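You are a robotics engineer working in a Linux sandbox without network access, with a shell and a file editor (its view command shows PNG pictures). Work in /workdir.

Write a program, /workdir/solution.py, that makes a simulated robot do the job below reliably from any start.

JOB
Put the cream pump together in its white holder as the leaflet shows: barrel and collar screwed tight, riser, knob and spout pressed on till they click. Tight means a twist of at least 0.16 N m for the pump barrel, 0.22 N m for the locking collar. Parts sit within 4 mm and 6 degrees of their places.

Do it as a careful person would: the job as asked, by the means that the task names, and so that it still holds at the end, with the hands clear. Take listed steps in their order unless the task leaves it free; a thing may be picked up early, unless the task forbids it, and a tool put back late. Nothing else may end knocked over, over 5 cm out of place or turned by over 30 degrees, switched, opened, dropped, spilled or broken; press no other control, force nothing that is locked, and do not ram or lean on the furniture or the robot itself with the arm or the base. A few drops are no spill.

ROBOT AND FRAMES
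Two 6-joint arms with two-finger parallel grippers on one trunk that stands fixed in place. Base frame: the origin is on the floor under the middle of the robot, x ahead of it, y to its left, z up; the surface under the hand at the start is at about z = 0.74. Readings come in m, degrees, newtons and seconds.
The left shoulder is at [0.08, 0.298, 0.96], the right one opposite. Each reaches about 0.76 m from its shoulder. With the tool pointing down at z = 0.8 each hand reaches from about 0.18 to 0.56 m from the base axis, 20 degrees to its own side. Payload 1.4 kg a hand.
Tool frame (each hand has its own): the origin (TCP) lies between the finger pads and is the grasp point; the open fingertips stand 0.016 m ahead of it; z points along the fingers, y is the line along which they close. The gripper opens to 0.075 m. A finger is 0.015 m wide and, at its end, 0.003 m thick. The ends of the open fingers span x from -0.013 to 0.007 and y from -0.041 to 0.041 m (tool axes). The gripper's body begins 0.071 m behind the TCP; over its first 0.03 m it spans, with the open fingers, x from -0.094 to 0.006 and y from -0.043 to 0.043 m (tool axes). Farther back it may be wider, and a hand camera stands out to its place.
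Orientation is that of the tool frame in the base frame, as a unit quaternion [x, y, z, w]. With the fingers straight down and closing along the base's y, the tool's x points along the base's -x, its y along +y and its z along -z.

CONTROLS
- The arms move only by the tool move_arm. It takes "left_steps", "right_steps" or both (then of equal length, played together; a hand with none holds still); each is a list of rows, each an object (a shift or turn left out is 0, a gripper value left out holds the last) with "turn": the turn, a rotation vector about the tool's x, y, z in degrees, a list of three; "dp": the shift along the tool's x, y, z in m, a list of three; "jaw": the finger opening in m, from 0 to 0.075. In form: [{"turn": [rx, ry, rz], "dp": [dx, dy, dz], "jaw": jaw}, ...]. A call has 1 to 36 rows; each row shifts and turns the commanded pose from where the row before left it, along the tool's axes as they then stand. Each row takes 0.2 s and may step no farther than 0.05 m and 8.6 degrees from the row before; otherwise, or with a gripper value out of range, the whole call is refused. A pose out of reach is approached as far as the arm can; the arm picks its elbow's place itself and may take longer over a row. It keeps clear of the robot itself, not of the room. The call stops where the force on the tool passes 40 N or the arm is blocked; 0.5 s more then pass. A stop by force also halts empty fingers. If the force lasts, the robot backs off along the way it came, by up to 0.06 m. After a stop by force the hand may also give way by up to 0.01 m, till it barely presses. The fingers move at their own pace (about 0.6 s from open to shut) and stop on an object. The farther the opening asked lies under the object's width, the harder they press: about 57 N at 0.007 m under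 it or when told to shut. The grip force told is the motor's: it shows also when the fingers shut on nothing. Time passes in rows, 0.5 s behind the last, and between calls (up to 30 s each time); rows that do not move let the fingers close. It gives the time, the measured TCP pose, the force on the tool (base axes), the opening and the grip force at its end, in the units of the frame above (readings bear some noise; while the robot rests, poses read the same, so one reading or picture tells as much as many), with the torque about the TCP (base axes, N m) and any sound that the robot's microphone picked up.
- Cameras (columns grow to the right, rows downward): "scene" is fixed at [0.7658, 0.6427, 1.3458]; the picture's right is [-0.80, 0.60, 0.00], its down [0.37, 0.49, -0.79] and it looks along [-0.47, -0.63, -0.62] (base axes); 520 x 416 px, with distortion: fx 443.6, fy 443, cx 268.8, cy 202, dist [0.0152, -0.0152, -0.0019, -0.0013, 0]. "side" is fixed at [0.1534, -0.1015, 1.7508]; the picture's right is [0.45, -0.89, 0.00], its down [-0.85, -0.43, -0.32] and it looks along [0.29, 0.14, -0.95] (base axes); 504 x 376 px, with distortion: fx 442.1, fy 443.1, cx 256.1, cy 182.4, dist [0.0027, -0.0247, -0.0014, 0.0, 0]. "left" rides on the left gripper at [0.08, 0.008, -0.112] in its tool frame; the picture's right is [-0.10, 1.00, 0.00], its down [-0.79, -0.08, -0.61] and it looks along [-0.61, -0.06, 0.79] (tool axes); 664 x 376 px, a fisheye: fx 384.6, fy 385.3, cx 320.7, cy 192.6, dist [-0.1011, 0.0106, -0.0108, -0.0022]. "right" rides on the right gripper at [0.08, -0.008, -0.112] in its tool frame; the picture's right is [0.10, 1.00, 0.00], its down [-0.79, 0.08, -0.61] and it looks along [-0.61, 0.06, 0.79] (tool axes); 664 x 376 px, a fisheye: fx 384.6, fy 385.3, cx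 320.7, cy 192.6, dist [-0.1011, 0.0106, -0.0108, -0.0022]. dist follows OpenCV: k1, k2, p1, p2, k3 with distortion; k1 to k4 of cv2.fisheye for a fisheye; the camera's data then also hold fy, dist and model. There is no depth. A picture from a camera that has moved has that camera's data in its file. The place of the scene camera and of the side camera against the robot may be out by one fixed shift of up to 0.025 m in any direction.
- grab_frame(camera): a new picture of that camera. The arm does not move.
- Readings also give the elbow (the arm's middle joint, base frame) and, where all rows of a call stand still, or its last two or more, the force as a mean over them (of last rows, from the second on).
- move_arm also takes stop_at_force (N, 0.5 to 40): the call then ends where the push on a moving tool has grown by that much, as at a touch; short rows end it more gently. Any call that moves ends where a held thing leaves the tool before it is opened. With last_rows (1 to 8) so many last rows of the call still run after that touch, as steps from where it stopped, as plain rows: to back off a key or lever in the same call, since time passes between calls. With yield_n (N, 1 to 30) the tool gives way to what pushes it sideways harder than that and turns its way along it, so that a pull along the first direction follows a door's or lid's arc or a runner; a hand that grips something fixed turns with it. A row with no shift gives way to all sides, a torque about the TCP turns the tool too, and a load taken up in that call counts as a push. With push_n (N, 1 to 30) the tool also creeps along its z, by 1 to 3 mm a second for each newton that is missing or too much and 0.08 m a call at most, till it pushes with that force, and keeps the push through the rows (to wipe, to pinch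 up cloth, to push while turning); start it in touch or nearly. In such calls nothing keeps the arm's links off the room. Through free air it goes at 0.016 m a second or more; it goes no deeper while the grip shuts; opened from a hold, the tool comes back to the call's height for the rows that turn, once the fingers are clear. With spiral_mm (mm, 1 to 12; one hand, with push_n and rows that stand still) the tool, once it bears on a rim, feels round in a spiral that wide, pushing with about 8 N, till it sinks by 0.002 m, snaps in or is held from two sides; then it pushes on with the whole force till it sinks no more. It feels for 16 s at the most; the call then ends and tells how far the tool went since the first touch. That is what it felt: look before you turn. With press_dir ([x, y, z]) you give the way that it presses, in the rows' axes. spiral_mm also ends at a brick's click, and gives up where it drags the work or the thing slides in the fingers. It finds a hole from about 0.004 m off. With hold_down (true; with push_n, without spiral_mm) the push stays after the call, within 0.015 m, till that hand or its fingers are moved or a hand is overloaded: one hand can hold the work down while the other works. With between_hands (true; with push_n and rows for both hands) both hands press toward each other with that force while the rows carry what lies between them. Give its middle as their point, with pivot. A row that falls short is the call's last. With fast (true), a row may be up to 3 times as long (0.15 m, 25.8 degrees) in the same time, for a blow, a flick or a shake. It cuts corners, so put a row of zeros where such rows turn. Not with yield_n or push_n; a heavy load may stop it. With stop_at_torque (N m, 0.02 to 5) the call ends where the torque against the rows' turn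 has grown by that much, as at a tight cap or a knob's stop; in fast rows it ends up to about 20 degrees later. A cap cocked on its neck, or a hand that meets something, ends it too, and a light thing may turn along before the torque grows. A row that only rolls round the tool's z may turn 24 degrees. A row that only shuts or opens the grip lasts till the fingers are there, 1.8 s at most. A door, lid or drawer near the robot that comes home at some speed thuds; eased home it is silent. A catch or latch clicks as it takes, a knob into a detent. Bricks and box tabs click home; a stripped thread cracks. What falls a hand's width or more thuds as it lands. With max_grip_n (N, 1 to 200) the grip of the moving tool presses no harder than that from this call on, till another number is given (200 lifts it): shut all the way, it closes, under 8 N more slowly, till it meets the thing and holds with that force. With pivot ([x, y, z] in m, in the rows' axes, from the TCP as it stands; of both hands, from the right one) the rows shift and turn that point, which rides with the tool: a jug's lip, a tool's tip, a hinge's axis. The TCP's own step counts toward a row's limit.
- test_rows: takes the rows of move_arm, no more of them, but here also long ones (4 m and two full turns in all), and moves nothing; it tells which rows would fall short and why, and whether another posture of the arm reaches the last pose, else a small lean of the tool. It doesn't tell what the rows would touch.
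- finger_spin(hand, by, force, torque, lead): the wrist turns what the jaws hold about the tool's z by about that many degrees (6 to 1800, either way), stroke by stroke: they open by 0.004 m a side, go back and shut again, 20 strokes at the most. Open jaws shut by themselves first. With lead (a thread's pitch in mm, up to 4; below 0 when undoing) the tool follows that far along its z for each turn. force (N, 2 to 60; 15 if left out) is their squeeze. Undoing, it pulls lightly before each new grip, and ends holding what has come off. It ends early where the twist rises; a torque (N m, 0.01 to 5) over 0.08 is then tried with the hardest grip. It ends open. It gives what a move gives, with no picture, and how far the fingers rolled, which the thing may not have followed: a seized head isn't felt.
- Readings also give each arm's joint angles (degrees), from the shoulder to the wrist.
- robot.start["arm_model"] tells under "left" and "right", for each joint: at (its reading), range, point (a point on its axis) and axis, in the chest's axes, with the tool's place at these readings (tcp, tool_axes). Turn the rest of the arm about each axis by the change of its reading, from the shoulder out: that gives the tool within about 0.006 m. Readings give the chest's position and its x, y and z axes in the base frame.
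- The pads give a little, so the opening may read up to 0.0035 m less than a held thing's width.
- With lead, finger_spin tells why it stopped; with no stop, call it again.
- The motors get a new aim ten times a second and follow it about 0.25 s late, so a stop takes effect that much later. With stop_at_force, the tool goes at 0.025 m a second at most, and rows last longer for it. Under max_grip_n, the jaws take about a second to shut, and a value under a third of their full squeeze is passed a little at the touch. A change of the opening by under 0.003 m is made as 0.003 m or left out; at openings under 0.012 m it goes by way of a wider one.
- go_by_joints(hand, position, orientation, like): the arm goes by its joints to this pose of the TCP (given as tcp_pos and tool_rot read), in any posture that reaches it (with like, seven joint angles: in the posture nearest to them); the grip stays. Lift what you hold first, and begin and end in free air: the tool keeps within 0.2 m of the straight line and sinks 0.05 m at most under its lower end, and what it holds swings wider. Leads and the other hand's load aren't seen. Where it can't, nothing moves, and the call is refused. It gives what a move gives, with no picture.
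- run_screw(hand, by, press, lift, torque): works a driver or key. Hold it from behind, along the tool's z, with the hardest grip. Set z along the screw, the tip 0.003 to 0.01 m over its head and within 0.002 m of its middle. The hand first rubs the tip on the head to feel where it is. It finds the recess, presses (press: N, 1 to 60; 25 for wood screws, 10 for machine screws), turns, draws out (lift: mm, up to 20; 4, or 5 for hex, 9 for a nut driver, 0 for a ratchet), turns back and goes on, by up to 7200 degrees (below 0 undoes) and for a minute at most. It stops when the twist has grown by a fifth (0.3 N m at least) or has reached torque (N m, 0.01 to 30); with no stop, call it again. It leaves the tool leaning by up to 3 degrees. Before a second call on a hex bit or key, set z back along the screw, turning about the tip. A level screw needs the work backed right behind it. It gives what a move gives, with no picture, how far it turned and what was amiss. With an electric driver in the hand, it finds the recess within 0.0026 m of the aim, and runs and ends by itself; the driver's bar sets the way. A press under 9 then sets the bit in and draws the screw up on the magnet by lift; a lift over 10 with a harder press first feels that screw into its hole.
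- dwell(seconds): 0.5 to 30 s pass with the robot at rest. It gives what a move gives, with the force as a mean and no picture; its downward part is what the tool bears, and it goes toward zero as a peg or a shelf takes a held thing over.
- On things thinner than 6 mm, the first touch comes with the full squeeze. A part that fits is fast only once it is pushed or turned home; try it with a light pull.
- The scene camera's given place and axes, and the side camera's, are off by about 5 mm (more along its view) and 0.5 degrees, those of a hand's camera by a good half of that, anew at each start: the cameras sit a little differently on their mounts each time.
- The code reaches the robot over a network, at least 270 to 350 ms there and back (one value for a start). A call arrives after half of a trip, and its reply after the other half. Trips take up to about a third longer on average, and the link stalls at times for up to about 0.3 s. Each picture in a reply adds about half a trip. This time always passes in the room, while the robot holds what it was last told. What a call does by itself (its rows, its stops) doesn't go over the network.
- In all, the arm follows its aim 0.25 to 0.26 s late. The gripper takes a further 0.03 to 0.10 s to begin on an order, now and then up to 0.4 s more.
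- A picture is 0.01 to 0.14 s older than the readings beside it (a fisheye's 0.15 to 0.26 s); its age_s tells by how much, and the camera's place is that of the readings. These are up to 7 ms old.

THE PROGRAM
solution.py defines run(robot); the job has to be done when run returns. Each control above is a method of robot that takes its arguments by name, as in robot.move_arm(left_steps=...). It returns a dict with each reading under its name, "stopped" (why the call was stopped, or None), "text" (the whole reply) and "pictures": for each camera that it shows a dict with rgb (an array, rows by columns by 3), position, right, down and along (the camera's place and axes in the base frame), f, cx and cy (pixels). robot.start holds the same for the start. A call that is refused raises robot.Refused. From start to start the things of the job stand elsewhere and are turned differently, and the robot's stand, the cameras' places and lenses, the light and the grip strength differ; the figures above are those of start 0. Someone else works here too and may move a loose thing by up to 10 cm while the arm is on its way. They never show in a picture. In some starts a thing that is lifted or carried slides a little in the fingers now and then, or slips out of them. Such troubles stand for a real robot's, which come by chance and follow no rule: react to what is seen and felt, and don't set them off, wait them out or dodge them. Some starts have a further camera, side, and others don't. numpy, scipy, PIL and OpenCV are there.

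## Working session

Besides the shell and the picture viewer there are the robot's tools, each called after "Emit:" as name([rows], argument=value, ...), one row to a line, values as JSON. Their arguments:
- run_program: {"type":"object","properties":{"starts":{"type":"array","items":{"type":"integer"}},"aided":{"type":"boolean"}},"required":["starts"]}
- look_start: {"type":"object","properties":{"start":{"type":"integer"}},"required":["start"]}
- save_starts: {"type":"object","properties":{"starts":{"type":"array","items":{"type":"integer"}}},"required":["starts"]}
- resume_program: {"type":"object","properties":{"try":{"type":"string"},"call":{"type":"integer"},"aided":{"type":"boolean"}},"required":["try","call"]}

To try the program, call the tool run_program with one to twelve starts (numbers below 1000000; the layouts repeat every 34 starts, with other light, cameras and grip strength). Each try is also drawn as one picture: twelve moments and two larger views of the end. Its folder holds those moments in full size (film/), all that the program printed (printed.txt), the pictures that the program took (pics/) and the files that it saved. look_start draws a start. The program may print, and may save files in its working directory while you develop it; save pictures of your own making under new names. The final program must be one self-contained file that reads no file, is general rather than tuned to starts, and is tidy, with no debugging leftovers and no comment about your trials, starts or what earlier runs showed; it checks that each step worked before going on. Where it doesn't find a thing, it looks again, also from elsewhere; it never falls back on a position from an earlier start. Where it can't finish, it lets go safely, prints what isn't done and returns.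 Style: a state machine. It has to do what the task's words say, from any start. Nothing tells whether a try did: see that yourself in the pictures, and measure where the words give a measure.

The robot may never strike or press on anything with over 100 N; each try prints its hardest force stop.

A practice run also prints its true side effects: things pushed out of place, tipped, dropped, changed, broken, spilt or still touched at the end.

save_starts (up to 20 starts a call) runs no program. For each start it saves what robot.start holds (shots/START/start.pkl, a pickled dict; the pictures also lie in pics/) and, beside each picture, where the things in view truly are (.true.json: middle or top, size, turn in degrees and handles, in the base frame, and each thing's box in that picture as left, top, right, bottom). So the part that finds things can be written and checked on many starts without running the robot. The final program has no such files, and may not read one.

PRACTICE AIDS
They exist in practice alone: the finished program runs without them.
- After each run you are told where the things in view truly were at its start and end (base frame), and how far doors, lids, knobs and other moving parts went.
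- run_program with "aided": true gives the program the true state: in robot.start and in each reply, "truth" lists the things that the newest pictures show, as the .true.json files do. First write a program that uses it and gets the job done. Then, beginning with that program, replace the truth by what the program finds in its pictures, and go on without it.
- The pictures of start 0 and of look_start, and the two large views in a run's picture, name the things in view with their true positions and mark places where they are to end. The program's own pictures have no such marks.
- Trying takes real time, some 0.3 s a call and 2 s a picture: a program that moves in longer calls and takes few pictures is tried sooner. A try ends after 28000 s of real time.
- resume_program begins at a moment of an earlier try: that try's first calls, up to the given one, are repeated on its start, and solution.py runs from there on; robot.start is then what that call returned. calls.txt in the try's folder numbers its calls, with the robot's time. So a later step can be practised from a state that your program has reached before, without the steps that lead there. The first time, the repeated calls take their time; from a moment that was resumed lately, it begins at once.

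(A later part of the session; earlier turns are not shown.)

```bash
cd /workdir && cat src/00_head.py src/15_models.py src/65_steps.py src/70_cell.py
```

```text
"""Assembles the cream pump in its holder.

The hand cameras find the parts by matching the edges of their known shapes. One Kalman filter
holds the poses of all things together with the errors of the arms and of the camera mounts. A
state machine takes the parts in the leaflet's order, and checks each one before it goes on.
"""
import itertools
from dataclasses import dataclass
from functools import lru_cache

import cv2
import numpy as np
from scipy.linalg import block_diag
from scipy.spatial import ConvexHull
from scipy.spatial.transform import Rotation

MM = 0.001
DEG = np.pi / 180
TABLE = 0.74
EX, EY, EZ = np.eye(3)


# ---------------------------------------------------------------------------------------------
# Poses are 4 x 4 matrices. A twist is a small turn (3) and a shift (3) in a pose's own axes.
# ---------------------------------------------------------------------------------------------

def pose(turn=None, shift=None):
    result = np.eye(4)
    if turn is not None:
        result[:3, :3] = turn
    if shift is not None:
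        result[:3, 3] = shift
    return result


def shifted(x=0.0, y=0.0, z=0.0):
    return pose(shift=(x, y, z))


def turned(axis, angle):
    return pose(cv2.Rodrigues(np.asarray(axis, float) * angle)[0])


def inverse(frame):
    return pose(frame[:3, :3].T, -frame[:3, :3].T @ frame[:3, 3])


def carry(frame, points):
    return np.asarray(points, float) @ frame[:3, :3].T + frame[:3, 3]


def carry_all(frames, points):
    return points @ frames[:, :3, :3].transpose(0, 2, 1) + frames[:, None, :3, 3]


def from_twist(twist):
    return pose(cv2.Rodrigues(np.array(twist[:3], float))[0], twist[3:])


def to_twist(frame):
    return np.r_[Rotation.from_matrix(frame[:3, :3]).as_rotvec(), frame[:3, 3]]


def adjoint(frame):
    """Takes a twist in the axes of `frame` to the axes that `frame` is given in."""
    result = np.zeros((6, 6))
    result[:3, :3] = result[3:, 3:] = frame[:3, :3]
    result[3:, :3] = np.cross(frame[:3, 3], frame[:3, :3].T).T
    return result


def length(vectors):
    return np.sqrt((np.asarray(vectors) ** 2).sum(-1))


def unit(vectors):
    return vectors / (length(vectors)[..., None] + 1e-12)


def angle_between(a, b):
    return np.arctan2(length(np.cross(a, b)), np.dot(a, b))


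def swing(a, b):
    """The shortest turn that takes direction a to direction b."""
    return turned(unit(np.cross(a, b)), angle_between(a, b))


def heading(vector):
    return np.arctan2(vector[1], vector[0])


def wrapped(angle):
    return (angle + np.pi) % (2 * np.pi) - np.pi


def blend(start, end, share):
    return start @ from_twist(to_twist(inverse(start) @ end) * share)


def about(point, turn):
    """A turn about a point of the base frame."""
    return shifted(*point) @ turn @ shifted(*-np.asarray(point))


# The parts stand on z = 0. Holder, body and cover have x toward the riser's end.
BARREL_X, RISER_X = -29.0, 35.0

HOLDER = Shape("plain", [box(-72, 72, -42.6, 42.6, -7, 0), box(-66.8, 8.8, -38.3, 38.3, 0, 10),
                         box(8.8, 66.8, -30.2, 30.2, 0, 10)],
               [box(-55.6, -2.4, -26.7, 26.7, 0, 10), box(-2.4, 55.6, -18.7, 18.7, 0, 10)], step=3)
BODY = Shape("dark", [box(-55, -3.2, -25.9, 25.9, 0, 20.2), box(-3.2, 55, -18, 18, 0, 20.2),
                      post(32.6, 20.2, 30.4, BARREL_X), post(31.8, 20.2, 41.5, RISER_X)],
             [post(16.3, 16, 30.4, BARREL_X), post(22.7, 22, 41.5, RISER_X)])
BALL = Shape("chrome", [Sphere(14, 7)], step=1.2)
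BARREL = Shape("plain", [post(41.2, 0, 85.4), post(34.1, 85.4, 101)],
               [post(34, 0, 12), post(29.5, 12, 101)])
RISER = Shape("plain", [post(22, 0, 108.6), post(15.9, 108.6, 121.2)], [post(9.3, 0, 121.2)])
SPRING = Shape("coil", [post(24, 0, 55)])
PLUNGER = Shape("plain", [post(25.6, 0, 13.6), post(13.9, 13.6, 64.8), post(8, 64.8, 75)],
                marks=[post(25.6, 4.7, 8.8)])
COVER = Shape("plain", [box(-59.3, 60.7, -28.1, 28.1, 9.5, 12.9), box(-59.3, 60.7, -28.1, -25.3, 0, 9.5),
                        box(-59.3, 60.7, 25.3, 28.1, 0, 9.5)],
              [post(34.9, 9.5, 12.9, BARREL_X), post(23.9, 9.5, 12.9, RISER_X)])
COLLAR = Shape("dark", [post(49.5, 0, 20.4)], [post(35, 0, 16.5), post(15.4, 16.5, 20.4)])
KNOB = Shape("red", [post(28.6, 0, 14.2), post(35.3, 14.2, 22.3)])
SPOUT = Shape("dark", [post(24.4, 0, 27.4), Cylinder(10.3, (0, 0, 22), (0, -52.6, 22)),
                       Cylinder(10.3, (0, -50.6, 22), (0, -56, 15.4)), post(10.3, 7.6, 17.4, 0, -56)])

PLATE = box(-120, 120, -100, 100, -8, 0)
BOARD = Shape("blue", [PLATE], step=6)
LEFT_RESTS = Shape("plain", [post(14, 0, 16, 65, 57), post(37, 0, 8, -10, 57),
                             post(14, 0, 8, -85, 57), post(14, 0, 8, -85, 17)],
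                   [post(28, 0, 8, -10, 57)])
RIGHT_RESTS = Shape("plain", [post(31, 0, 20, 0, 50), post(22, 0, 16, 75, 75),
                              box(65, 85, 35, 41, 0, 31)])
SCREWS = Shape("plain", [post(8, -1, 0.5, 66, y) for y in (-36.6, 36.6)])
LEAFLET = Shape("plain", [Hull(rectangle(-210, 210, -96, 96, 0), rectangle(-210, 210, -2, 2, 265))],
                step=12)
CHEST = Shape("dark", [box(0, 170, -440, 440, 850, 895)], step=12)
NECK = Shape("dark", [post(100, 895, 1300)], step=12)
NEIGHBOUR = Shape("plain", [box(200, 900, -150, 150, 740, 850)], step=50)       # the work of others


def finger(side, opening=0.0):
    """The solids of one finger in the tool's axes."""
    levels = [(-6.1, 5.9, 0, 2.75, 16), (-28.7, 5.5, 0.7, 7.6, -9.8), (-39.1, 5.3, 1.6, 12.3, -21),
              (-57.4, 6, 3.2, 17.1, -34), (-95, 6.7, 3.2, 22.2, -48.5), (-95, 7.4, 4, 24.9, -62)]
    faces = [rectangle(x0, x1, side * (y0 + opening / 2), side * (y1 + opening / 2), z)
             for x0, x1, y0, y1, z in levels]
    return [Hull(a, b) for a, b in zip(faces, faces[1:])]


FINGERS = {side: Shape("dark", finger(side), step=3) for side in (-1, 1)}
FINGERTIPS = {side: finger(side)[0].skin(3.5 * MM) for side in (-1, 1)}
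PALM = Shape("dark", [box(-96, 8, -56, 56, -88, -60), post(62, -200, -88, -44)], step=6)
CAMERA = Shape("dark", [box(-14, 70, -10, 10, -126, -112), box(64, 98, -20, 20, -132, -98)], step=4)
LINKS = {1: Shape("plain", [post(90, 70, 290)], step=15),
         2: Shape("plain", [Cylinder(90, (-30, 0, 0), (-60, 0, 245))], step=12),
         3: Shape("dark", [box(-92, 34, -36, 36, -34, 106)], step=8)}
@dataclass(frozen=True)
class Step:
    """One step of the leaflet. Heights are in millimetres above the part's seat."""
    part: str
    base: str           # the thing that it goes on or in
    seat: tuple         # in the axes of the base
    clear: float        # from this height up it is clear of the rest
    low: float          # the hand lowers it to this height
    means: str          # what takes it from there to its seat: "weight", "screw" or "press"
    play: tuple = (0.15, 0.2, 0.7)      # on its seat: degrees, millimetres sideways and in height
    hidden: bool = False

    @property
    def local(self):
        return shifted(*np.multiply(self.seat, MM))


STEPS = (
    Step("body", "holder", (0, 0, 1), 9, 0, "weight", (0.5, 0.6, 0.4)),
    Step("first ball", "body", (BARREL_X, 0, 14), 16.4, 16, "weight", hidden=True),
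    Step("second ball", "body", (RISER_X, 0, 8), 33.5, 33, "weight", hidden=True),
    Step("barrel", "body", (BARREL_X, 0, 20.2), 10.2, 9, "screw"),
    Step("riser", "body", (RISER_X, 0, 26.4), 15.1, 2, "press"),
    Step("spring", "barrel", (0, 0, 10), 91, 62, "weight", hidden=True),
    Step("plunger", "barrel", (0, 0, 64.8), 36.2, 0, "weight", (2, 1, 2)),
    Step("cover", "body", (0, 0, 95), 55, 0, "weight", (5.5, 1, 3)),
    Step("collar", "barrel", (0, 0, 87.6), 52.5, 9, "screw"),
    Step("knob", "plunger", (0, 0, 65.5), 9.5, 2, "press"),
    Step("spout", "riser", (0, 0, 108.6), 12.6, 2, "press"),
)




# ---------------------------------------------------------------------------------------------
# Skills: looking, picking up and putting down.
# ---------------------------------------------------------------------------------------------

# Postures of the left arm from which its camera sees its half of the table.
SURVEY = np.array([[-40, 5, 110, 80, -10, -45], [-20, 40, 65, 65, 20, -90], [-5, 5, 120, 45, 40, -100],
                   [25, 35, 80, 60, 35, -95], [5, 35, 65, 80, -20, 95], [-30, 35, 80, 65, -40, 95],
                   [-10, -15, 135, 50, -40, 90], [-40, -25, 150, 25, -35, 95]]) * DEG
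NARROW = 0.014      # an opening at which the fingers hide little


class Handler:
    def __init__(self, robot):
        self.world = World(robot.start)
        self.things = self.world.things
        self.arms = {name: Arm(robot, self.world, hand) for name, hand in self.world.hands.items()}
        for name, arm in self.arms.items():
            arm.partner = self.arms[self.world.other(arm.hand).name]
            self.world.match_fingers(arm.hand, Picture(robot.start["pictures"][name], arm.hand.gap))
        self.chance = np.random.default_rng(0)

    def calibrate(self):
        for arm in self.arms.values():
            arm.jaws(NARROW)
            self.world.match_fingers(arm.hand, arm.picture())

    def survey(self, variety):
        """Looks over the whole table. `variety` moves the viewpoints off their usual places."""
        views = []
        try:
            for arm in self.arms.values():
                arm.park()
            for arm in self.arms.values():
                side = arm.hand.side
                for posture in SURVEY * (side, 1, 1, 1, side, side):
                    posture = posture + variety * self.chance.uniform(-1, 1, 6) * (10, 0, 0, 4, 8, 15) * DEG
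                    route = arm.route(posture, max(arm.hand.gap, NARROW))
                    if route:
                        arm.follow(route, jaw=NARROW)
                        views.append(View(self.world, arm.hand, arm.picture()).keep())
                arm.park()
            if views:
                take_stock(self.world, views)
        finally:
            self.world.belief.dismiss(len(views))

    def look(self, arm, *things):
        return self.world.learn(View(self.world, arm.hand, arm.picture()), *things)

    def sees(self, arm, thing):
        """Looks for a thing where it is believed to be, and then farther round."""
        view = View(self.world, arm.hand, arm.picture())
        fit, = self.world.learn(view, thing)
        if fit.share < GOOD_FIT:
            fit, = self.world.match([(view, thing)], 12 * thing.wobble())
        return fit.share > GOOD_FIT

    def watch(self, arm, points, but, other_eye, slope=0.45, skip=0):
        """Brings an arm's camera to look down at these points, across another eye's line of sight."""
        theirs = unit((points.mean(0) - other_eye) * (1, 1, 0))

        def preference(views):
            return 1.5 * ((views @ theirs) / length(views[:, :2])) ** 2 + 4 * (views[:, 2] + slope) ** 2

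        postures = viewpoints(self.world, arm.hand, points, preference, but)
        for posture in (postures[skip:] + postures[:skip])[:6]:
            route = arm.route(posture, OPEN)
            if route:
                arm.follow(route, jaw=OPEN)
                return True
        return False

    def seek(self, arm, thing):
        """Looks for a thing from where the hand is, and failing that from elsewhere."""
        if self.sees(arm, thing):
            return True
        return self.watch(arm, thing.landmarks(), [thing], arm.hand.camera.pose()[:3, 3], 0.7) and self.sees(arm, thing)

    def grip(self, arm, thing, grasp):
        def tool(height=0.0):
            return shifted(z=height) @ thing.pose() @ grasp.tool

        def come_above():
            arm.travel(arm.above(tool(), grasp.opening, 12 * MM), grasp.opening)
            return arm.hand.posture()

        arm.partner.park()
        above = come_above()
        thing.doubt((1, 1, 2), (2, 2, 0.5))
        if not self.seek(arm, thing):
            thing.lose()
            raise Setback(f"the {thing.name} is not where it was")
        if abs(arm.hand.posture() - above).max() > 10 * DEG:
            come_above()
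        if self.world.terrain().room(arm.hand, arm.posture_for(tool())[None], grasp.opening) < -2.5 * MM:
            raise Setback(f"no room to grip the {thing.name}")
        for height in (0.012, 0):
            arm.settle(tool(height), 1.5 * MM, tries=2)
            self.look(arm, thing)
        arm.settle(tool(), 1 * MM, tries=3)
        if not -0.0045 < arm.jaws(SHUT) - grasp.width < 0.002:
            arm.jaws(grasp.opening)
            thing.lose()
            raise Setback(f"missed the {thing.name}")
        self.take_over(arm, thing, grasp)

    @staticmethod
    def take_over(arm, thing, grasp):
        """The pads have drawn the part into their middle, and parallel to them."""
        local, origin = seen(arm.hand, thing), thing.pose()
        point = carry(local, grasp.point)
        across = unit(EY - local[:3, 2] * local[1, 2]) if grasp.round else local[:3, :3] @ grasp.tool[:3, 1]
        thing.reset(arm.hand, shifted(y=-point[1]) @ about(point, swing(across, EY)) @ local)
        thing.loosen(spread((1, 2, 1.5), (1, 0.3, 1)), arm.hand.pose() @ shifted(*point * (1, 0, 1)))
        arm.load, arm.grasp, arm.origin = thing, grasp, origin

    def pick(self, arm, thing, grasp):
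        self.grip(arm, thing, grasp)
        arm.glide(shifted(z=0.028) @ arm.hand.pose(), step=0.01)
        arm.trim()
        self.check_hold(arm)

    def check_hold(self, arm):
        """A held thing may slide between the pads."""
        arm.load.loosen(spread((0.3, 2, 0.3), (2, 0.1, 2)), arm.hand.pose())
        return self.sees(arm, arm.load)

    def bring(self, arm, place):
        """Carries the held thing to this pose in free air."""
        arm.travel(arm.posture_for(arm.tool_for(place)))
        self.check_hold(arm)

    def set_down(self, arm, place):
        thing = arm.load
        self.bring(arm, shifted(z=0.025) @ place)
        arm.settle(arm.tool_for(shifted(z=0.008) @ place), 1.5 * MM, tries=3)
        for _ in range(12):
            if (arm.push(-2 * MM * EZ, step=1.1 * MM) or arm.strain()[2] > 3.5 * MM
                    or thing.centre()[2] < carry(place, thing.shape.centre)[2] - 1.5 * MM):
                break
        arm.release(None)
        thing.doubt(2, 1.5)
        self.sees(arm, thing)
```

```bash
cd /workdir && cat src/72_join.py src/80_job.py
```

```text
# ---------------------------------------------------------------------------------------------
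# Skills: fitting a part into the pump.
# ---------------------------------------------------------------------------------------------

PITCH = 3 * MM
TIGHT = 0.55    # N m as read, which includes up to 0.2 N m of the joints' friction
SPIRAL_ANGLES = np.sqrt(np.arange(48) * 4 * np.pi)
SPIRAL = np.c_[np.cos(SPIRAL_ANGLES), np.sin(SPIRAL_ANGLES), 0 * SPIRAL_ANGLES] * SPIRAL_ANGLES[:, None] * 0.19 * MM
NEARBY = np.mgrid[-16:17, -16:17, 0:1].reshape(3, -1).T * 0.25 * MM


def swung(tool, point, angle):
    return about(point, turned(EZ, angle)) @ tool


class Fitter(Handler):
    def __init__(self, robot):
        super().__init__(robot)
        self.built = []

    def suppose_seated(self, step, least=(0, 0, 0)):
        """Takes a part to be on its seat to within its play, or to within `least` if that is more."""
        thing, (turn, sideways, height) = self.things[step.part], np.maximum(step.play, least)
        thing.reset(self.things[step.base], step.local)
        thing.doubt((turn, turn, min(turn, 1)), (sideways, sideways, height))

    def refresh(self):
        """Any work on the pump may shift its parts within their play."""
        for step in self.built:
            self.suppose_seated(step)

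    def seat_of(self, step):
        """Where the part of a step belongs. A round part may stay turned as it is."""
        thing, seat = self.things[step.part], self.things[step.base].pose() @ step.local
        if thing.parent and thing.shape in SYMMETRIC:
            turn = seat[:3, :3].T @ thing.pose()[:3, :3]
            seat = seat @ turned(EZ, np.arctan2(turn[1, 0] - turn[0, 1], turn[0, 0] + turn[1, 1]))
        return seat

    def offset(self, step):
        """Where the part is, from its seat."""
        return carry(inverse(self.seat_of(step)), self.things[step.part].pose()[:3, 3])

    def height(self, step):
        return self.offset(step)[2]

    def offer(self, arm, step, attempt):
        """Holds the part just over its opening, while the other hand's camera looks on."""
        ring = round_about(0.02, 0.016) * 0.02
        points = carry(self.seat_of(step), np.vstack([ring + EZ * (step.clear + z) * MM for z in (-25, 25)]))
        if arm.load.shape is not BALL:
            self.watch(arm.partner, points, [self.things[step.base], arm.load],
                       arm.hand.camera.pose()[:3, 3], skip=8 * attempt)
        self.compare(arm, step)
        self.align(arm, step, (step.clear + 4) * MM)

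    def compare(self, arm, step):
        """Looks at the held part and its base. Tells by how much the belief was off."""
        before = self.offset(step)
        for eye in (arm,) if arm.partner.parked() else (arm, arm.partner):
            self.look(eye, self.things[step.base], arm.load)
        return length((self.offset(step) - before)[:2])

    def align(self, arm, step, height):
        """Brings the part to this height over its seat, by sight."""
        def settle():
            arm.settle(arm.tool_for(self.seat_of(step) @ shifted(z=height)), point=arm.load.local[:3, 3], tries=3)

        for _ in range(3):
            settle()
            if self.compare(arm, step) < 0.7 * MM:
                break
        settle()

    def withdraw(self, arm, step):
        arm.ease()
        arm.push(EZ * ((step.clear + 15) * MM - self.height(step)), step=8 * MM)
        arm.trim()
        self.check_hold(arm)

    def lower(self, arm, step):
        """Lowers the part, and feels for the opening wherever it is caught on a rim."""
        searches = 0
        for _ in range(50):
            left = self.height(step) - step.low * MM
            depth = min(6 * MM, max(left, 0) + 3 * MM)
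            if arm.push(EZ * (arm.strain()[2] - depth), step=3 * MM):
                break
            if self.height(step) < (step.low + 3) * MM:
                if depth < 6 * MM or arm.strain()[2] > 3 * MM:
                    return True
            elif arm.strain()[2] > 4 * MM:
                searches += 1
                if searches > 4 or not (self.feel if step.base == "holder" else self.peck)(arm, step):
                    break
        return False

    def feel(self, arm, step):
        """Slides the part over the rim in a spiral, pressing lightly, till it sinks."""
        rim = self.height(step)
        offset = (self.seat_of(step) - arm.load.pose())[:3, 3] * (1, 1, 0)
        middle = shifted(*(arm.strain() + offset - 3.2 * MM * EZ)) @ arm.command
        for piece in np.array_split(SPIRAL, 8):
            if arm.play([shifted(*shift) @ middle for shift in piece]):
                return False
            if self.height(step) < rim - 1.8 * MM:
                arm.push(arm.strain() * (1, 1, 0))
                return True
        return False

    def peck(self, arm, step):
        """Takes a new look, and then sets the part down on the likeliest spot of the rim that is
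        left, till it sinks. Sliding would rock the pump."""
        touch = arm.hand.reading[2, 3]
        arm.push(EZ * (arm.strain()[2] + 5 * MM))
        self.align(arm, step, self.height(step))
        rim = self.height(step) + touch - arm.hand.reading[2, 3]
        odds, bias = np.exp(-0.5 * (length(NEARBY) / (1.5 * MM)) ** 2), 0
        for _ in range(24):
            aim = NEARBY[odds.argmax()]
            place = self.seat_of(step) @ shifted(*(aim - bias + rim * EZ))
            over = arm.hand.reading_at(arm.posture_for(arm.tool_for(place)))
            lifted = shifted(z=over[2, 3] + 5 * MM - arm.command[2, 3]) @ arm.command
            if arm.play([lifted] + [shifted(z=rise * MM) @ over for rise in (5, 2, -1, -3, -5)]):
                return False
            if self.height(step) < rim - 1.5 * MM:
                return True
            landed = self.offset(step) * (1, 1, 0)
            odds *= 1 - 0.8 * np.exp(-0.5 * (length(NEARBY - landed) / (0.8 * MM)) ** 2)
            bias += 0.3 * (landed - aim)
        return False

    def free_arc(self, arm, tool, axis):
        """How far the open hand can turn about an upright through this point, clockwise and back."""
        angles = np.arange(-150, 151, 5) * DEG
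        postures = arm.hand.kinematics.solve(np.array([swung(tool, axis, angle) for angle in angles]))
        free = arm.hand.leeway(postures) > 3 * DEG
        terrain = self.world.terrain([arm.load], arm.partner.hand)
        free[free] = terrain.room(arm.hand, postures[free], arm.grasp.opening - 2 * MM) > -1 * MM
        return [sign * 5 * DEG * np.argmin(np.r_[free[30 + sign::sign], False]) for sign in (-1, 1)]

    def screw(self, arm, step):
        """Turns the part clockwise about its axis, stroke by stroke, till it is tight."""
        arm.partner.park()
        thing, hand, seat = arm.load, arm.hand, self.seat_of(step)
        self.refresh()
        tool, axis, top = arm.tool_for(seat), seat[:3, 3], min(self.height(step), step.low * MM)
        end, start = self.free_arc(arm, shifted(z=top / 2) @ tool, axis)
        if start - end < 40 * DEG:
            raise Setback(f"no room to turn the {step.part}")
        angle, turned_by, torque, careful = 0, 0, 0, 0

        def path(first, last, press=0):
            height = max(top - turned_by / (2 * np.pi) * PITCH, 0) - press
            angles = np.linspace(first, last, 2 + int(abs(last - first) / (7 * DEG)))[1:]
            return [shifted(z=height) @ swung(tool, axis, angle) for angle in angles]

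        while torque < TIGHT:
            careful = 4 if torque > 0.23 else careful - 1
            piece = 2.5 * DEG if careful > 0 else 16 * DEG
            if angle - piece < end:
                arm.glide(*path(angle, angle))
                arm.jaws(arm.grasp.opening - 2 * MM)
                thing.attach(self.things[step.base])
                arm.glide(*path(angle, start))
                arm.trim()
                arm.settle(*path(start, start), 1 * MM, tries=2)
                arm.jaws(SHUT)
                thing.reset(hand, inverse(hand.pose()) @ thing.pose())
                angle = start
            if arm.glide(*path(angle, angle - piece, 5 * MM)) or turned_by > 4.5 * 2 * np.pi:
                raise Setback(f"the {step.part} does not get tight")
            angle, turned_by, torque = angle - piece, turned_by + piece, arm.torque_about(axis)

    def press(self, arm, step):
        """Pushes the part down harder and harder till it clicks. The wrist gives way under the
        load and would tip the pump over, so the command is moved against that."""
        hand = arm.hand
        for _ in range(30):
            if arm.clicked or arm.force()[2] > 34 or self.height(step) < -12 * MM:
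                break
            place = arm.load.pose()
            upright = self.seat_of(step) @ shifted(z=self.height(step))
            back = blend(place, upright, 0.7) @ inverse(place) @ hand.pose()
            rates = hand.kinematics.rates(hand.posture())
            give = rates[3:].T @ (hand.pose()[2, :3] * -1.5) / STIFFNESS
            give += np.linalg.solve(rates, to_twist(inverse(hand.pose()) @ back))
            if arm.play([hand.nominal.forward(hand.nominal.solve(arm.command) + give)]):
                break
        if not arm.clicked:
            raise Setback(f"the {step.part} does not click")

    def misfit(self, step):
        """How far the part is off its seat: sideways, in height, and in angle."""
        twist = to_twist(inverse(self.seat_of(step)) @ self.things[step.part].pose())
        return length(twist[3:5]), abs(twist[5]), length(twist[:3])

    def seated(self, step):
        (sideways, height, angle), (turn, _, rise) = self.misfit(step), step.play
        return sideways < 3.5 * MM and height < 3 * max(rise, 1) * MM and angle < max(3 * turn, 5) * DEG

    def measure(self, arm, step):
        """Looks from one side after another where the part that was let go has come to rest, till
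        it is seen on its seat. Tells whether it is seen at all."""
        thing, base = self.things[step.part], self.things[step.base]
        self.refresh()
        self.suppose_seated(step)
        if step.hidden:
            arm.partner.park()
            return self.peers_in(arm, step)
        points, found = thing.landmarks(), None
        for attempt in range(arm.partner.parked(), 4):
            self.suppose_seated(step, (1.5, 1, 3.5))
            if attempt:
                arm.partner.park()
                self.watch(arm, points, [thing], arm.hand.camera.pose()[:3, 3], skip=3 * attempt - 3)
            _, fit = self.look(arm if attempt else arm.partner, base, thing)
            if fit.share > GOOD_FIT and thing.height_doubt() < 1.5 * MM:
                found = thing.local
                if self.seated(step):
                    return True
        if found is not None:
            thing.local = found
        return found is not None

    def peers_in(self, arm, step):
        thing = self.things[step.part]
        points = thing.landmarks()
        self.watch(arm, points[points[:, 2] > thing.centre()[2]], [thing], arm.hand.camera.pose()[:3, 3], 1.5)
        self.look(arm, self.things[step.base], thing)
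        return True


# ---------------------------------------------------------------------------------------------
# The state machine. Each state is a method that returns the next one.
# ---------------------------------------------------------------------------------------------

class Job:
    PATIENCE = 8        # setbacks in one step
    LEGS = 12           # times that a part is set down on the way, in one step

    def __init__(self, robot):
        self.fitter, self.troubles = Fitter(robot), (Setback, robot.Refused)
        self.world, self.things = self.fitter.world, self.fitter.things
        self.steps = list(STEPS)
        self.surveys = self.setbacks = self.legs = 0
        self.arm = self.thing = self.carry = None
        self.engaged = self.fastened = False

    @property
    def step(self):
        return self.steps[0]

    def run(self):
        state = self.start
        while state:
            try:
                state = state()
            except self.troubles as trouble:
                print(f"Setback: {trouble}.")
                self.setbacks += 1
                state = self.recover if self.setbacks <= self.PATIENCE else self.finish

    def start(self):
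        self.fitter.calibrate()
        return self.survey

    def survey(self):
        """Finds all things, and looks once more from elsewhere if one is missing."""
        for _ in range(2):
            self.fitter.survey(variety=min(self.surveys, 1))
            self.surveys += 1
            if all(thing.known for thing in self.things.values()):
                break
        return self.plan

    def plan(self):
        """Chooses what to pick up next and where to bring it."""
        holder, part = self.things["holder"], self.things[self.step.part]
        for thing in (holder, part, self.things["left board"]):
            if not thing.known:
                raise Setback(f"the {thing.name} is not to be seen")
        self.fitter.refresh()
        self.thing, self.carry = choose_carry(self.world, self.step, self.fitter.seat_of(self.step))
        self.arm = self.fitter.arms[self.carry.hand.name]
        self.legs += not self.carry.to_seat
        return self.fetch if self.legs <= self.LEGS else self.finish

    def fetch(self):
        self.fitter.pick(self.arm, self.thing, self.carry.grasp)
        return self.insert if self.carry.to_seat else self.shift

    def shift(self):
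        """Sets a part down elsewhere, to get it out of the way or to take it anew."""
        self.fitter.set_down(self.arm, self.carry.goal)
        return self.plan

    def insert(self):
        self.fitter.bring(self.arm, self.carry.goal @ shifted(z=(self.step.clear + 18) * MM))
        for attempt in range(3):
            self.fitter.offer(self.arm, self.step, attempt)
            self.arm.clicked = False
            if self.fitter.lower(self.arm, self.step) or self.arm.clicked:
                return self.fasten
            self.fitter.withdraw(self.arm, self.step)
        raise Setback(f"the {self.step.part} does not go in")

    def fasten(self):
        self.engaged = True
        if self.step.means == "screw":
            self.fitter.screw(self.arm, self.step)
        elif self.step.means == "press":
            self.fitter.press(self.arm, self.step)
        self.fastened = True
        return self.check

    def check(self):
        """Lets go, and looks whether the part sits where it belongs."""
        step, thing, fastened = self.step, self.thing, self.fastened
        if self.arm.load:
            self.arm.release(self.things[step.base])
        in_sight = self.fitter.measure(self.arm, step)
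        self.engaged = self.fastened = False
        felt = fastened and step.means != "weight"
        if fastened and self.fitter.seated(step) if in_sight else felt:
            return self.advance
        sideways, height, angle = self.fitter.misfit(step)
        if not in_sight:
            thing.lose()
        elif felt or step.means != "weight" and sideways < 3.5 * MM and angle < 8 * DEG:
            return self.regrip
        thing.attach(None)
        raise Setback(f"the {step.part} is not on its seat")

    def regrip(self):
        """Takes a part that is in but not fast where it stands."""
        self.legs += 1
        hand, grasp = Planner(self.world, self.thing).in_place(self.step)
        self.arm, self.engaged = self.fitter.arms[hand.name], True
        self.fitter.grip(self.arm, self.thing, grasp)
        self.arm.clicked = False
        return self.fasten if self.legs <= self.LEGS else self.finish

    def advance(self):
        print(f"The {self.step.part} is in place.")
        self.fitter.built.append(self.steps.pop(0))
        self.setbacks = self.legs = 0
        return self.plan if self.steps else self.finish

    def recover(self):
        if self.engaged and self.thing.known:
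            return self.check
        self.engaged = self.fastened = False
        self.free_hands()
        return self.survey

    def free_hands(self):
        for arm in self.fitter.arms.values():
            if arm.load and self.engaged:
                arm.release(self.things[self.step.base])
            elif arm.load:
                self.fitter.set_down(arm, arm.origin)
            arm.back_off()

    def finish(self):
        """Leaves the hands empty and clear, and tells how far the job has got."""
        for _ in range(3):
            try:
                self.free_hands()
                for arm in self.fitter.arms.values():
                    arm.park()
                break
            except self.troubles as trouble:
                print(f"Setback: {trouble}.")
        print("Not done: " + ", ".join(step.part for step in self.steps) if self.steps else "The pump is together.")


def run(robot):
    Job(robot).run()
```

```bash
cd /workdir && cat src/50_arm.py src/40_world.py
```

```text
# ---------------------------------------------------------------------------------------------
# Moving an arm.
# ---------------------------------------------------------------------------------------------

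class Setback(Exception):
    """Something did not go as planned, and the step has to be tried anew."""


OPEN, SHUT = 0.075, 0.0


def joint_line(start, end, step=5 * DEG):
    count = 1 + int(abs(end - start).max() / step)
    return np.linspace(start, end, count + 1)[1:]


class Arm:
    def __init__(self, robot, world, hand):
        self.robot, self.world, self.hand, self.name = robot, world, hand, hand.name
        self.command, self.reply = hand.reading, robot.start
        self.halted = self.clicked = False
        self.partner = self.load = self.grasp = self.origin = None
        self.parking = np.array([10 * hand.side, -12, 108, 66, 0, 0]) * DEG

    def call(self, control, **arguments):
        reply = self.reply = getattr(self.robot, control)(**arguments)
        for name, hand in self.world.hands.items():
            turn = Rotation.from_quat(reply[name + "_tool_rot"]).as_matrix()
            hand.arrive(pose(turn, reply[name + "_tcp_pos"]), reply[name + "_finger_gap"])
        self.halted = bool(reply["stopped"]) or "out of reach" in reply["text"]
        if self.halted:
            self.command = self.hand.reading
        self.clicked |= "snap" in str(reply.get("heard"))
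        if self.load and self.hand.gap < 5 * MM:
            thing, self.load = self.load, None
            thing.lose()
            raise Setback(f"the {thing.name} slipped out of the fingers")

    def force(self):
        return np.array(self.reply[self.name + "_force"])

    def torque_about(self, point):
        """The torque with which the tool turns clockwise about an upright through this point."""
        lever = self.hand.pose()[:3, 3] - point
        return (self.reply[self.name + "_wrist_torque"] + np.cross(lever, self.force()))[2]

    def tool_for(self, place):
        """The tool pose that brings the held thing to this pose."""
        return place @ inverse(self.load.local)

    def play(self, commands, step=0.04, jaw=None, rest=0, **options):
        """Sends the command through these poses. Tells whether it was halted on the way."""
        rows = []
        for goal in commands:
            whole = to_twist(inverse(self.command) @ goal)
            count = 1 + int(max(length(whole[:3]) / (8 * DEG), length(whole[3:]) / step))
            for remaining in range(count, 0, -1):
                twist = to_twist(inverse(self.command) @ goal) / remaining
                self.command = self.command @ from_twist(twist)
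                rows.append({"turn": (twist[:3] / DEG).tolist(), "dp": twist[3:].tolist()})
        rows += [{"turn": [0, 0, 0], "dp": [0, 0, 0]} for _ in range(rest)]
        if jaw is not None:
            rows[0]["jaw"] = float(np.clip(jaw, SHUT, OPEN))
        for first in range(0, len(rows), 36):
            options[self.name + "_steps"] = rows[first:first + 36]
            self.call("move_arm", **options)
            if self.halted:
                break
        return self.halted

    def strain(self):
        """How far the tool is held off its command, in base axes. The arm acts like a spring."""
        return self.hand.reading[:3, 3] - self.command[:3, 3]

    def trim(self, share=0.6):
        """In free air, takes what the tool is off its command for an error of the joints."""
        self.command = blend(self.command, self.hand.reading, share)

    def posture_for(self, tool):
        posture = self.hand.kinematics.solve(tool)
        if self.hand.leeway(posture) < 0:
            raise Setback(f"out of the {self.name} arm's reach")
        return posture

    def glide(self, *tools, **options):
        """Moves through these true poses in straight lines."""
        return self.play([self.hand.reading_at(self.posture_for(tool)) for tool in tools], **options)

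    def push(self, *shifts, **options):
        """Shifts the command from where it stands to each of these offsets in turn."""
        return self.play([shifted(*shift) @ self.command for shift in shifts], **options)

    def settle(self, tool, within=0.6 * MM, point=(0, 0, 0), tries=5):
        """Glides through free air till this point of the tool is there; height matters less."""
        for _ in range(tries):
            miss = (carry(tool, point) - carry(self.hand.pose(), point)) * (1, 1, 0.4)
            turn = to_twist(inverse(self.hand.pose()) @ tool)[:3]
            if length(miss) < within and length(turn) < 0.7 * DEG:
                break
            if self.glide(tool, step=0.015) or length(self.strain()) > 8 * MM:
                raise Setback(f"the {self.name} hand met something")
            self.trim()

    def jaws(self, gap, **options):
        self.play([self.command], jaw=gap, **options)
        return self.hand.gap

    def ease(self):
        """Stops pressing."""
        if length(self.strain()) > 2 * MM:
            self.play([self.hand.reading], step=5 * MM)

    def release(self, support):
        """Leaves the held thing on another or on the table, and lifts the hand clear."""
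        self.ease()
        self.load.attach(support)
        self.load = None
        self.jaws(self.hand.gap + 0.011)
        self.follow(self.way_up(self.hand.posture())[1:3])

    def back_off(self):
        """Lifts the empty hand out from among things."""
        self.ease()
        way = self.way_up(self.hand.posture())
        if len(way) > 1 and self.world.terrain().room(self.hand, way[:1], self.hand.gap) < 5 * MM:
            self.follow(way[1:3])

    def way_up(self, posture):
        """Postures above this one, 20 mm apart, with the tool leaning out where it has to."""
        kinematics, way = self.hand.kinematics, [posture]
        leans = [turned((np.sin(posture[0]), -np.cos(posture[0]), 0), lean * DEG) for lean in range(25)]
        while len(way) < 13:
            tool = shifted(z=0.02) @ kinematics.forward(way[-1])
            postures = kinematics.solve(np.array([about(tool[:3, 3], lean) @ tool for lean in leans]))
            fine = self.hand.leeway(postures) > min(3 * DEG, self.hand.leeway(way[-1]))
            if not fine.any() or tool[2, 3] > 1.08:
                break
            way.append(postures[fine.argmax()])
        return np.array(way)

    def route(self, goal, gap):
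        """Postures that lead to the goal up, across and down again; None if all are blocked."""
        terrain = self.world.terrain([self.load], self.world.other(self.hand))
        load = self.load and (self.load.shape, self.load.local)
        up, down = self.way_up(self.hand.posture()), self.way_up(goal)
        rooms = [terrain.room(self.hand, way, gap, load) for way in (up, down)]
        usable = [np.minimum.accumulate(room) >= min(room[0], 0) - 2 * MM for room in rooms]
        pairs = sorted(itertools.product(*map(np.flatnonzero, usable)), key=sum)
        for need in (12 * MM, 5 * MM, 0):
            for rise, fall in pairs:
                if min(rooms[0][rise], rooms[1][fall]) >= need:
                    across = joint_line(up[rise], down[fall], 2 * DEG)
                    if terrain.room(self.hand, across, gap, load).min() >= need:
                        return [*up[1:rise + 1], *joint_line(up[rise], down[fall]), *down[:fall][::-1]]
        return None

    def travel(self, goal, jaw=None):
        """Goes to a posture through free air, after the other arm has made way if it must."""
        gap = self.hand.gap if jaw is None else max(jaw, self.hand.gap)
        route = self.route(goal, gap)
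        if route is None and not self.partner.parked():
            self.partner.park()
            route = self.route(goal, gap)
        if route is None:
            raise Setback(f"no free way for the {self.name} arm")
        if jaw is not None and self.world.terrain().room(self.hand, self.hand.posture()[None], gap) < 2 * MM:
            self.follow(route[:3])
            route = route[3:] or route[-1:]
        self.follow(route, jaw=jaw)

    def follow(self, postures, **options):
        if self.play([self.hand.reading_at(posture) for posture in postures], rest=2, **options):
            raise Setback(f"the {self.name} arm was stopped")
        self.trim(0.8)

    def above(self, tool, gap, need):
        """The lowest posture over this pose at which the empty hand has that much room."""
        way = self.way_up(self.posture_for(tool))
        roomy = self.world.terrain().room(self.hand, way, gap) > need
        return way[roomy.argmax() if roomy.any() else -1]

    def parked(self):
        return abs(self.hand.posture() - self.parking).max() < 5 * DEG

    def park(self):
        route = None if self.parked() else self.route(self.parking, self.hand.gap)
        if route:
            self.follow(route)

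    def picture(self):
        data = self.robot.grab_frame(camera=self.name)["pictures"][self.name]
        self.hand.arrive(camera_pose(data) @ inverse(self.hand.mount), self.hand.gap)
        return Picture(data, self.hand.gap)


SHAPES = {"holder": HOLDER, "left board": BOARD, "right board": BOARD, "leaflet": LEAFLET,
          "body": BODY, "first ball": BALL, "second ball": BALL, "barrel": BARREL, "riser": RISER,
          "spring": SPRING, "plunger": PLUNGER, "cover": COVER, "collar": COLLAR, "knob": KNOB,
          "spout": SPOUT}
FITTINGS = {"left board": LEFT_RESTS, "right board": RIGHT_RESTS, "holder": SCREWS}
GOOD_FIT = 0.42
WORKPLACE = 0.51    # how far the parts may lie to either side of the holder


class View:
    """A picture with its camera's frame and the pieces of the robot that may be in it."""

    def __init__(self, world, hand, picture):
        self.hand, self.camera, self.picture = hand, hand.camera, picture
        back = inverse(hand.camera.pose())
        self.robot = [(shape, back @ place) for shape, place in hand.pieces()[1:4] + world.other(hand).pieces()]

    def keep(self):
        """Gives the view a frame of its own, so that it stays of use when the hand moves on."""
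        self.camera = Frame(self.hand.belief, self.camera, np.eye(4), np.zeros(6))
        self.camera.attach(None)
        return self

    def wobble(self):
        if self.camera is self.hand.camera:
            return self.hand.wobble()
        return self.camera.unseen_move(spread(0.2, 1), self.camera.pose())

    def shows(self, thing):
        points = carry(seen(self.camera, thing), thing.shape.skin[::7])
        return (self.picture.shows(self.picture.project(points)) & (length(points) < 0.45)).mean() > 0.1


class World:
    def __init__(self, start):
        self.belief = Belief()
        self.hands = {name: Hand(self.belief, name, start) for name in ("left", "right")}
        self.things = {name: Thing(self.belief, name, shape) for name, shape in SHAPES.items()}

    def known(self):
        return [thing for thing in self.things.values() if thing.known]

    def loose(self):
        """The parts that aren't built in yet."""
        return [thing for thing in self.things.values() if thing.shape in GRIPS and thing.parent is None]

    def pieces(self, but=()):
        """The shapes of the known things with their poses."""
        things = [thing for thing in self.known() if thing not in but]
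        return ([(thing.shape, thing.pose()) for thing in things]
                + [(FITTINGS[thing.name], thing.pose()) for thing in things if thing.name in FITTINGS])

    def other(self, hand):
        return self.hands["right" if hand.name == "left" else "left"]

    def middle(self):
        """The y of the middle of this job's place. Others work to both sides of it."""
        return self.things["holder"].pose()[1, 3]

    def terrain(self, but=(), hand=None):
        """What is in the way: the things, the surroundings and perhaps one hand with its arm."""
        neighbours = [(NEIGHBOUR, shifted(y=self.middle() + side * (WORKPLACE + 0.21))) for side in (-1, 1)]
        return Terrain([(CHEST, np.eye(4)), (NECK, np.eye(4)), *neighbours, *self.pieces(but),
                        *(hand.pieces() if hand else ())])

    def screens(self, view, but=()):
        """All that may hide something in a view, in its camera's frame."""
        back = inverse(view.camera.pose())
        return [(shape, back @ place) for shape, place in self.pieces(but)] + view.robot

    def fit(self, sights, wobble):
        """Fits things to views all together. Each sight is a view and a thing."""
        guesses = [(view.picture, thing.shape, seen(view.camera, thing), self.screens(view, [thing]))
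                   for view, thing in sights]
        rows = np.vstack([self.belief.between(view.camera, thing)[1] for view, thing in sights])
        slack = block_diag(*(slack_of(*guess[1:3]) for guess in guesses))
        return fit_outlines(guesses, rows @ (self.belief.covariance + 6 * wobble) @ rows.T + slack)

    def match(self, sights, wobble):
        """Fits things to views, and learns from those that fit."""
        fits = self.fit(sights, wobble)
        good = [((view.camera, thing), fit, slack_of(thing.shape, fit.relative))
                for (view, thing), fit in zip(sights, fits) if fit.share > GOOD_FIT]
        if good:
            pairs, good_fits, slacks = zip(*good)
            self.belief.observe(pairs, good_fits, block_diag(*slacks), wobble)
        return fits

    def learn(self, view, *things):
        """Places the camera by the things at rest, and then fits each of these."""
        resting = [thing for thing in self.known() if not thing.held() and thing not in things
                   and thing.shape is not LEAFLET and view.shows(thing)]
        anchors = [thing for thing in resting + list(things) if not thing.held() and thing.shape is not BALL]
        fits = dict(zip(anchors, self.match([(view, thing) for thing in anchors], view.wobble()))) if anchors else {}
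        for thing in things:
            if thing not in fits or fits[thing].share < GOOD_FIT:
                wobble = thing.wobble() + (thing.parent.wobble() if thing.held() and thing.parent is not view.hand else 0)
                fits[thing], = self.match([(view, thing)], wobble)
        return [fits[thing] for thing in things]

    def match_fingers(self, hand, picture):
        """Learns from the fingers in the picture how the camera sits on the hand."""
        jaws = Shape("dark", finger(-1, picture.gap / MM) + finger(1, picture.gap / MM))
        relative, rows = self.belief.between(hand.camera, hand)
        slack = np.diag(spread(0.1, 0.15) ** 2)
        prior = 2 * rows @ self.belief.covariance @ rows.T + slack
        fit, = fit_outlines([(picture, jaws, relative, [(PALM, relative)])], prior)
        if fit.share > 0.4:
            self.belief.observe([(hand.camera, hand)], [fit], slack, 0)
        return fit
```

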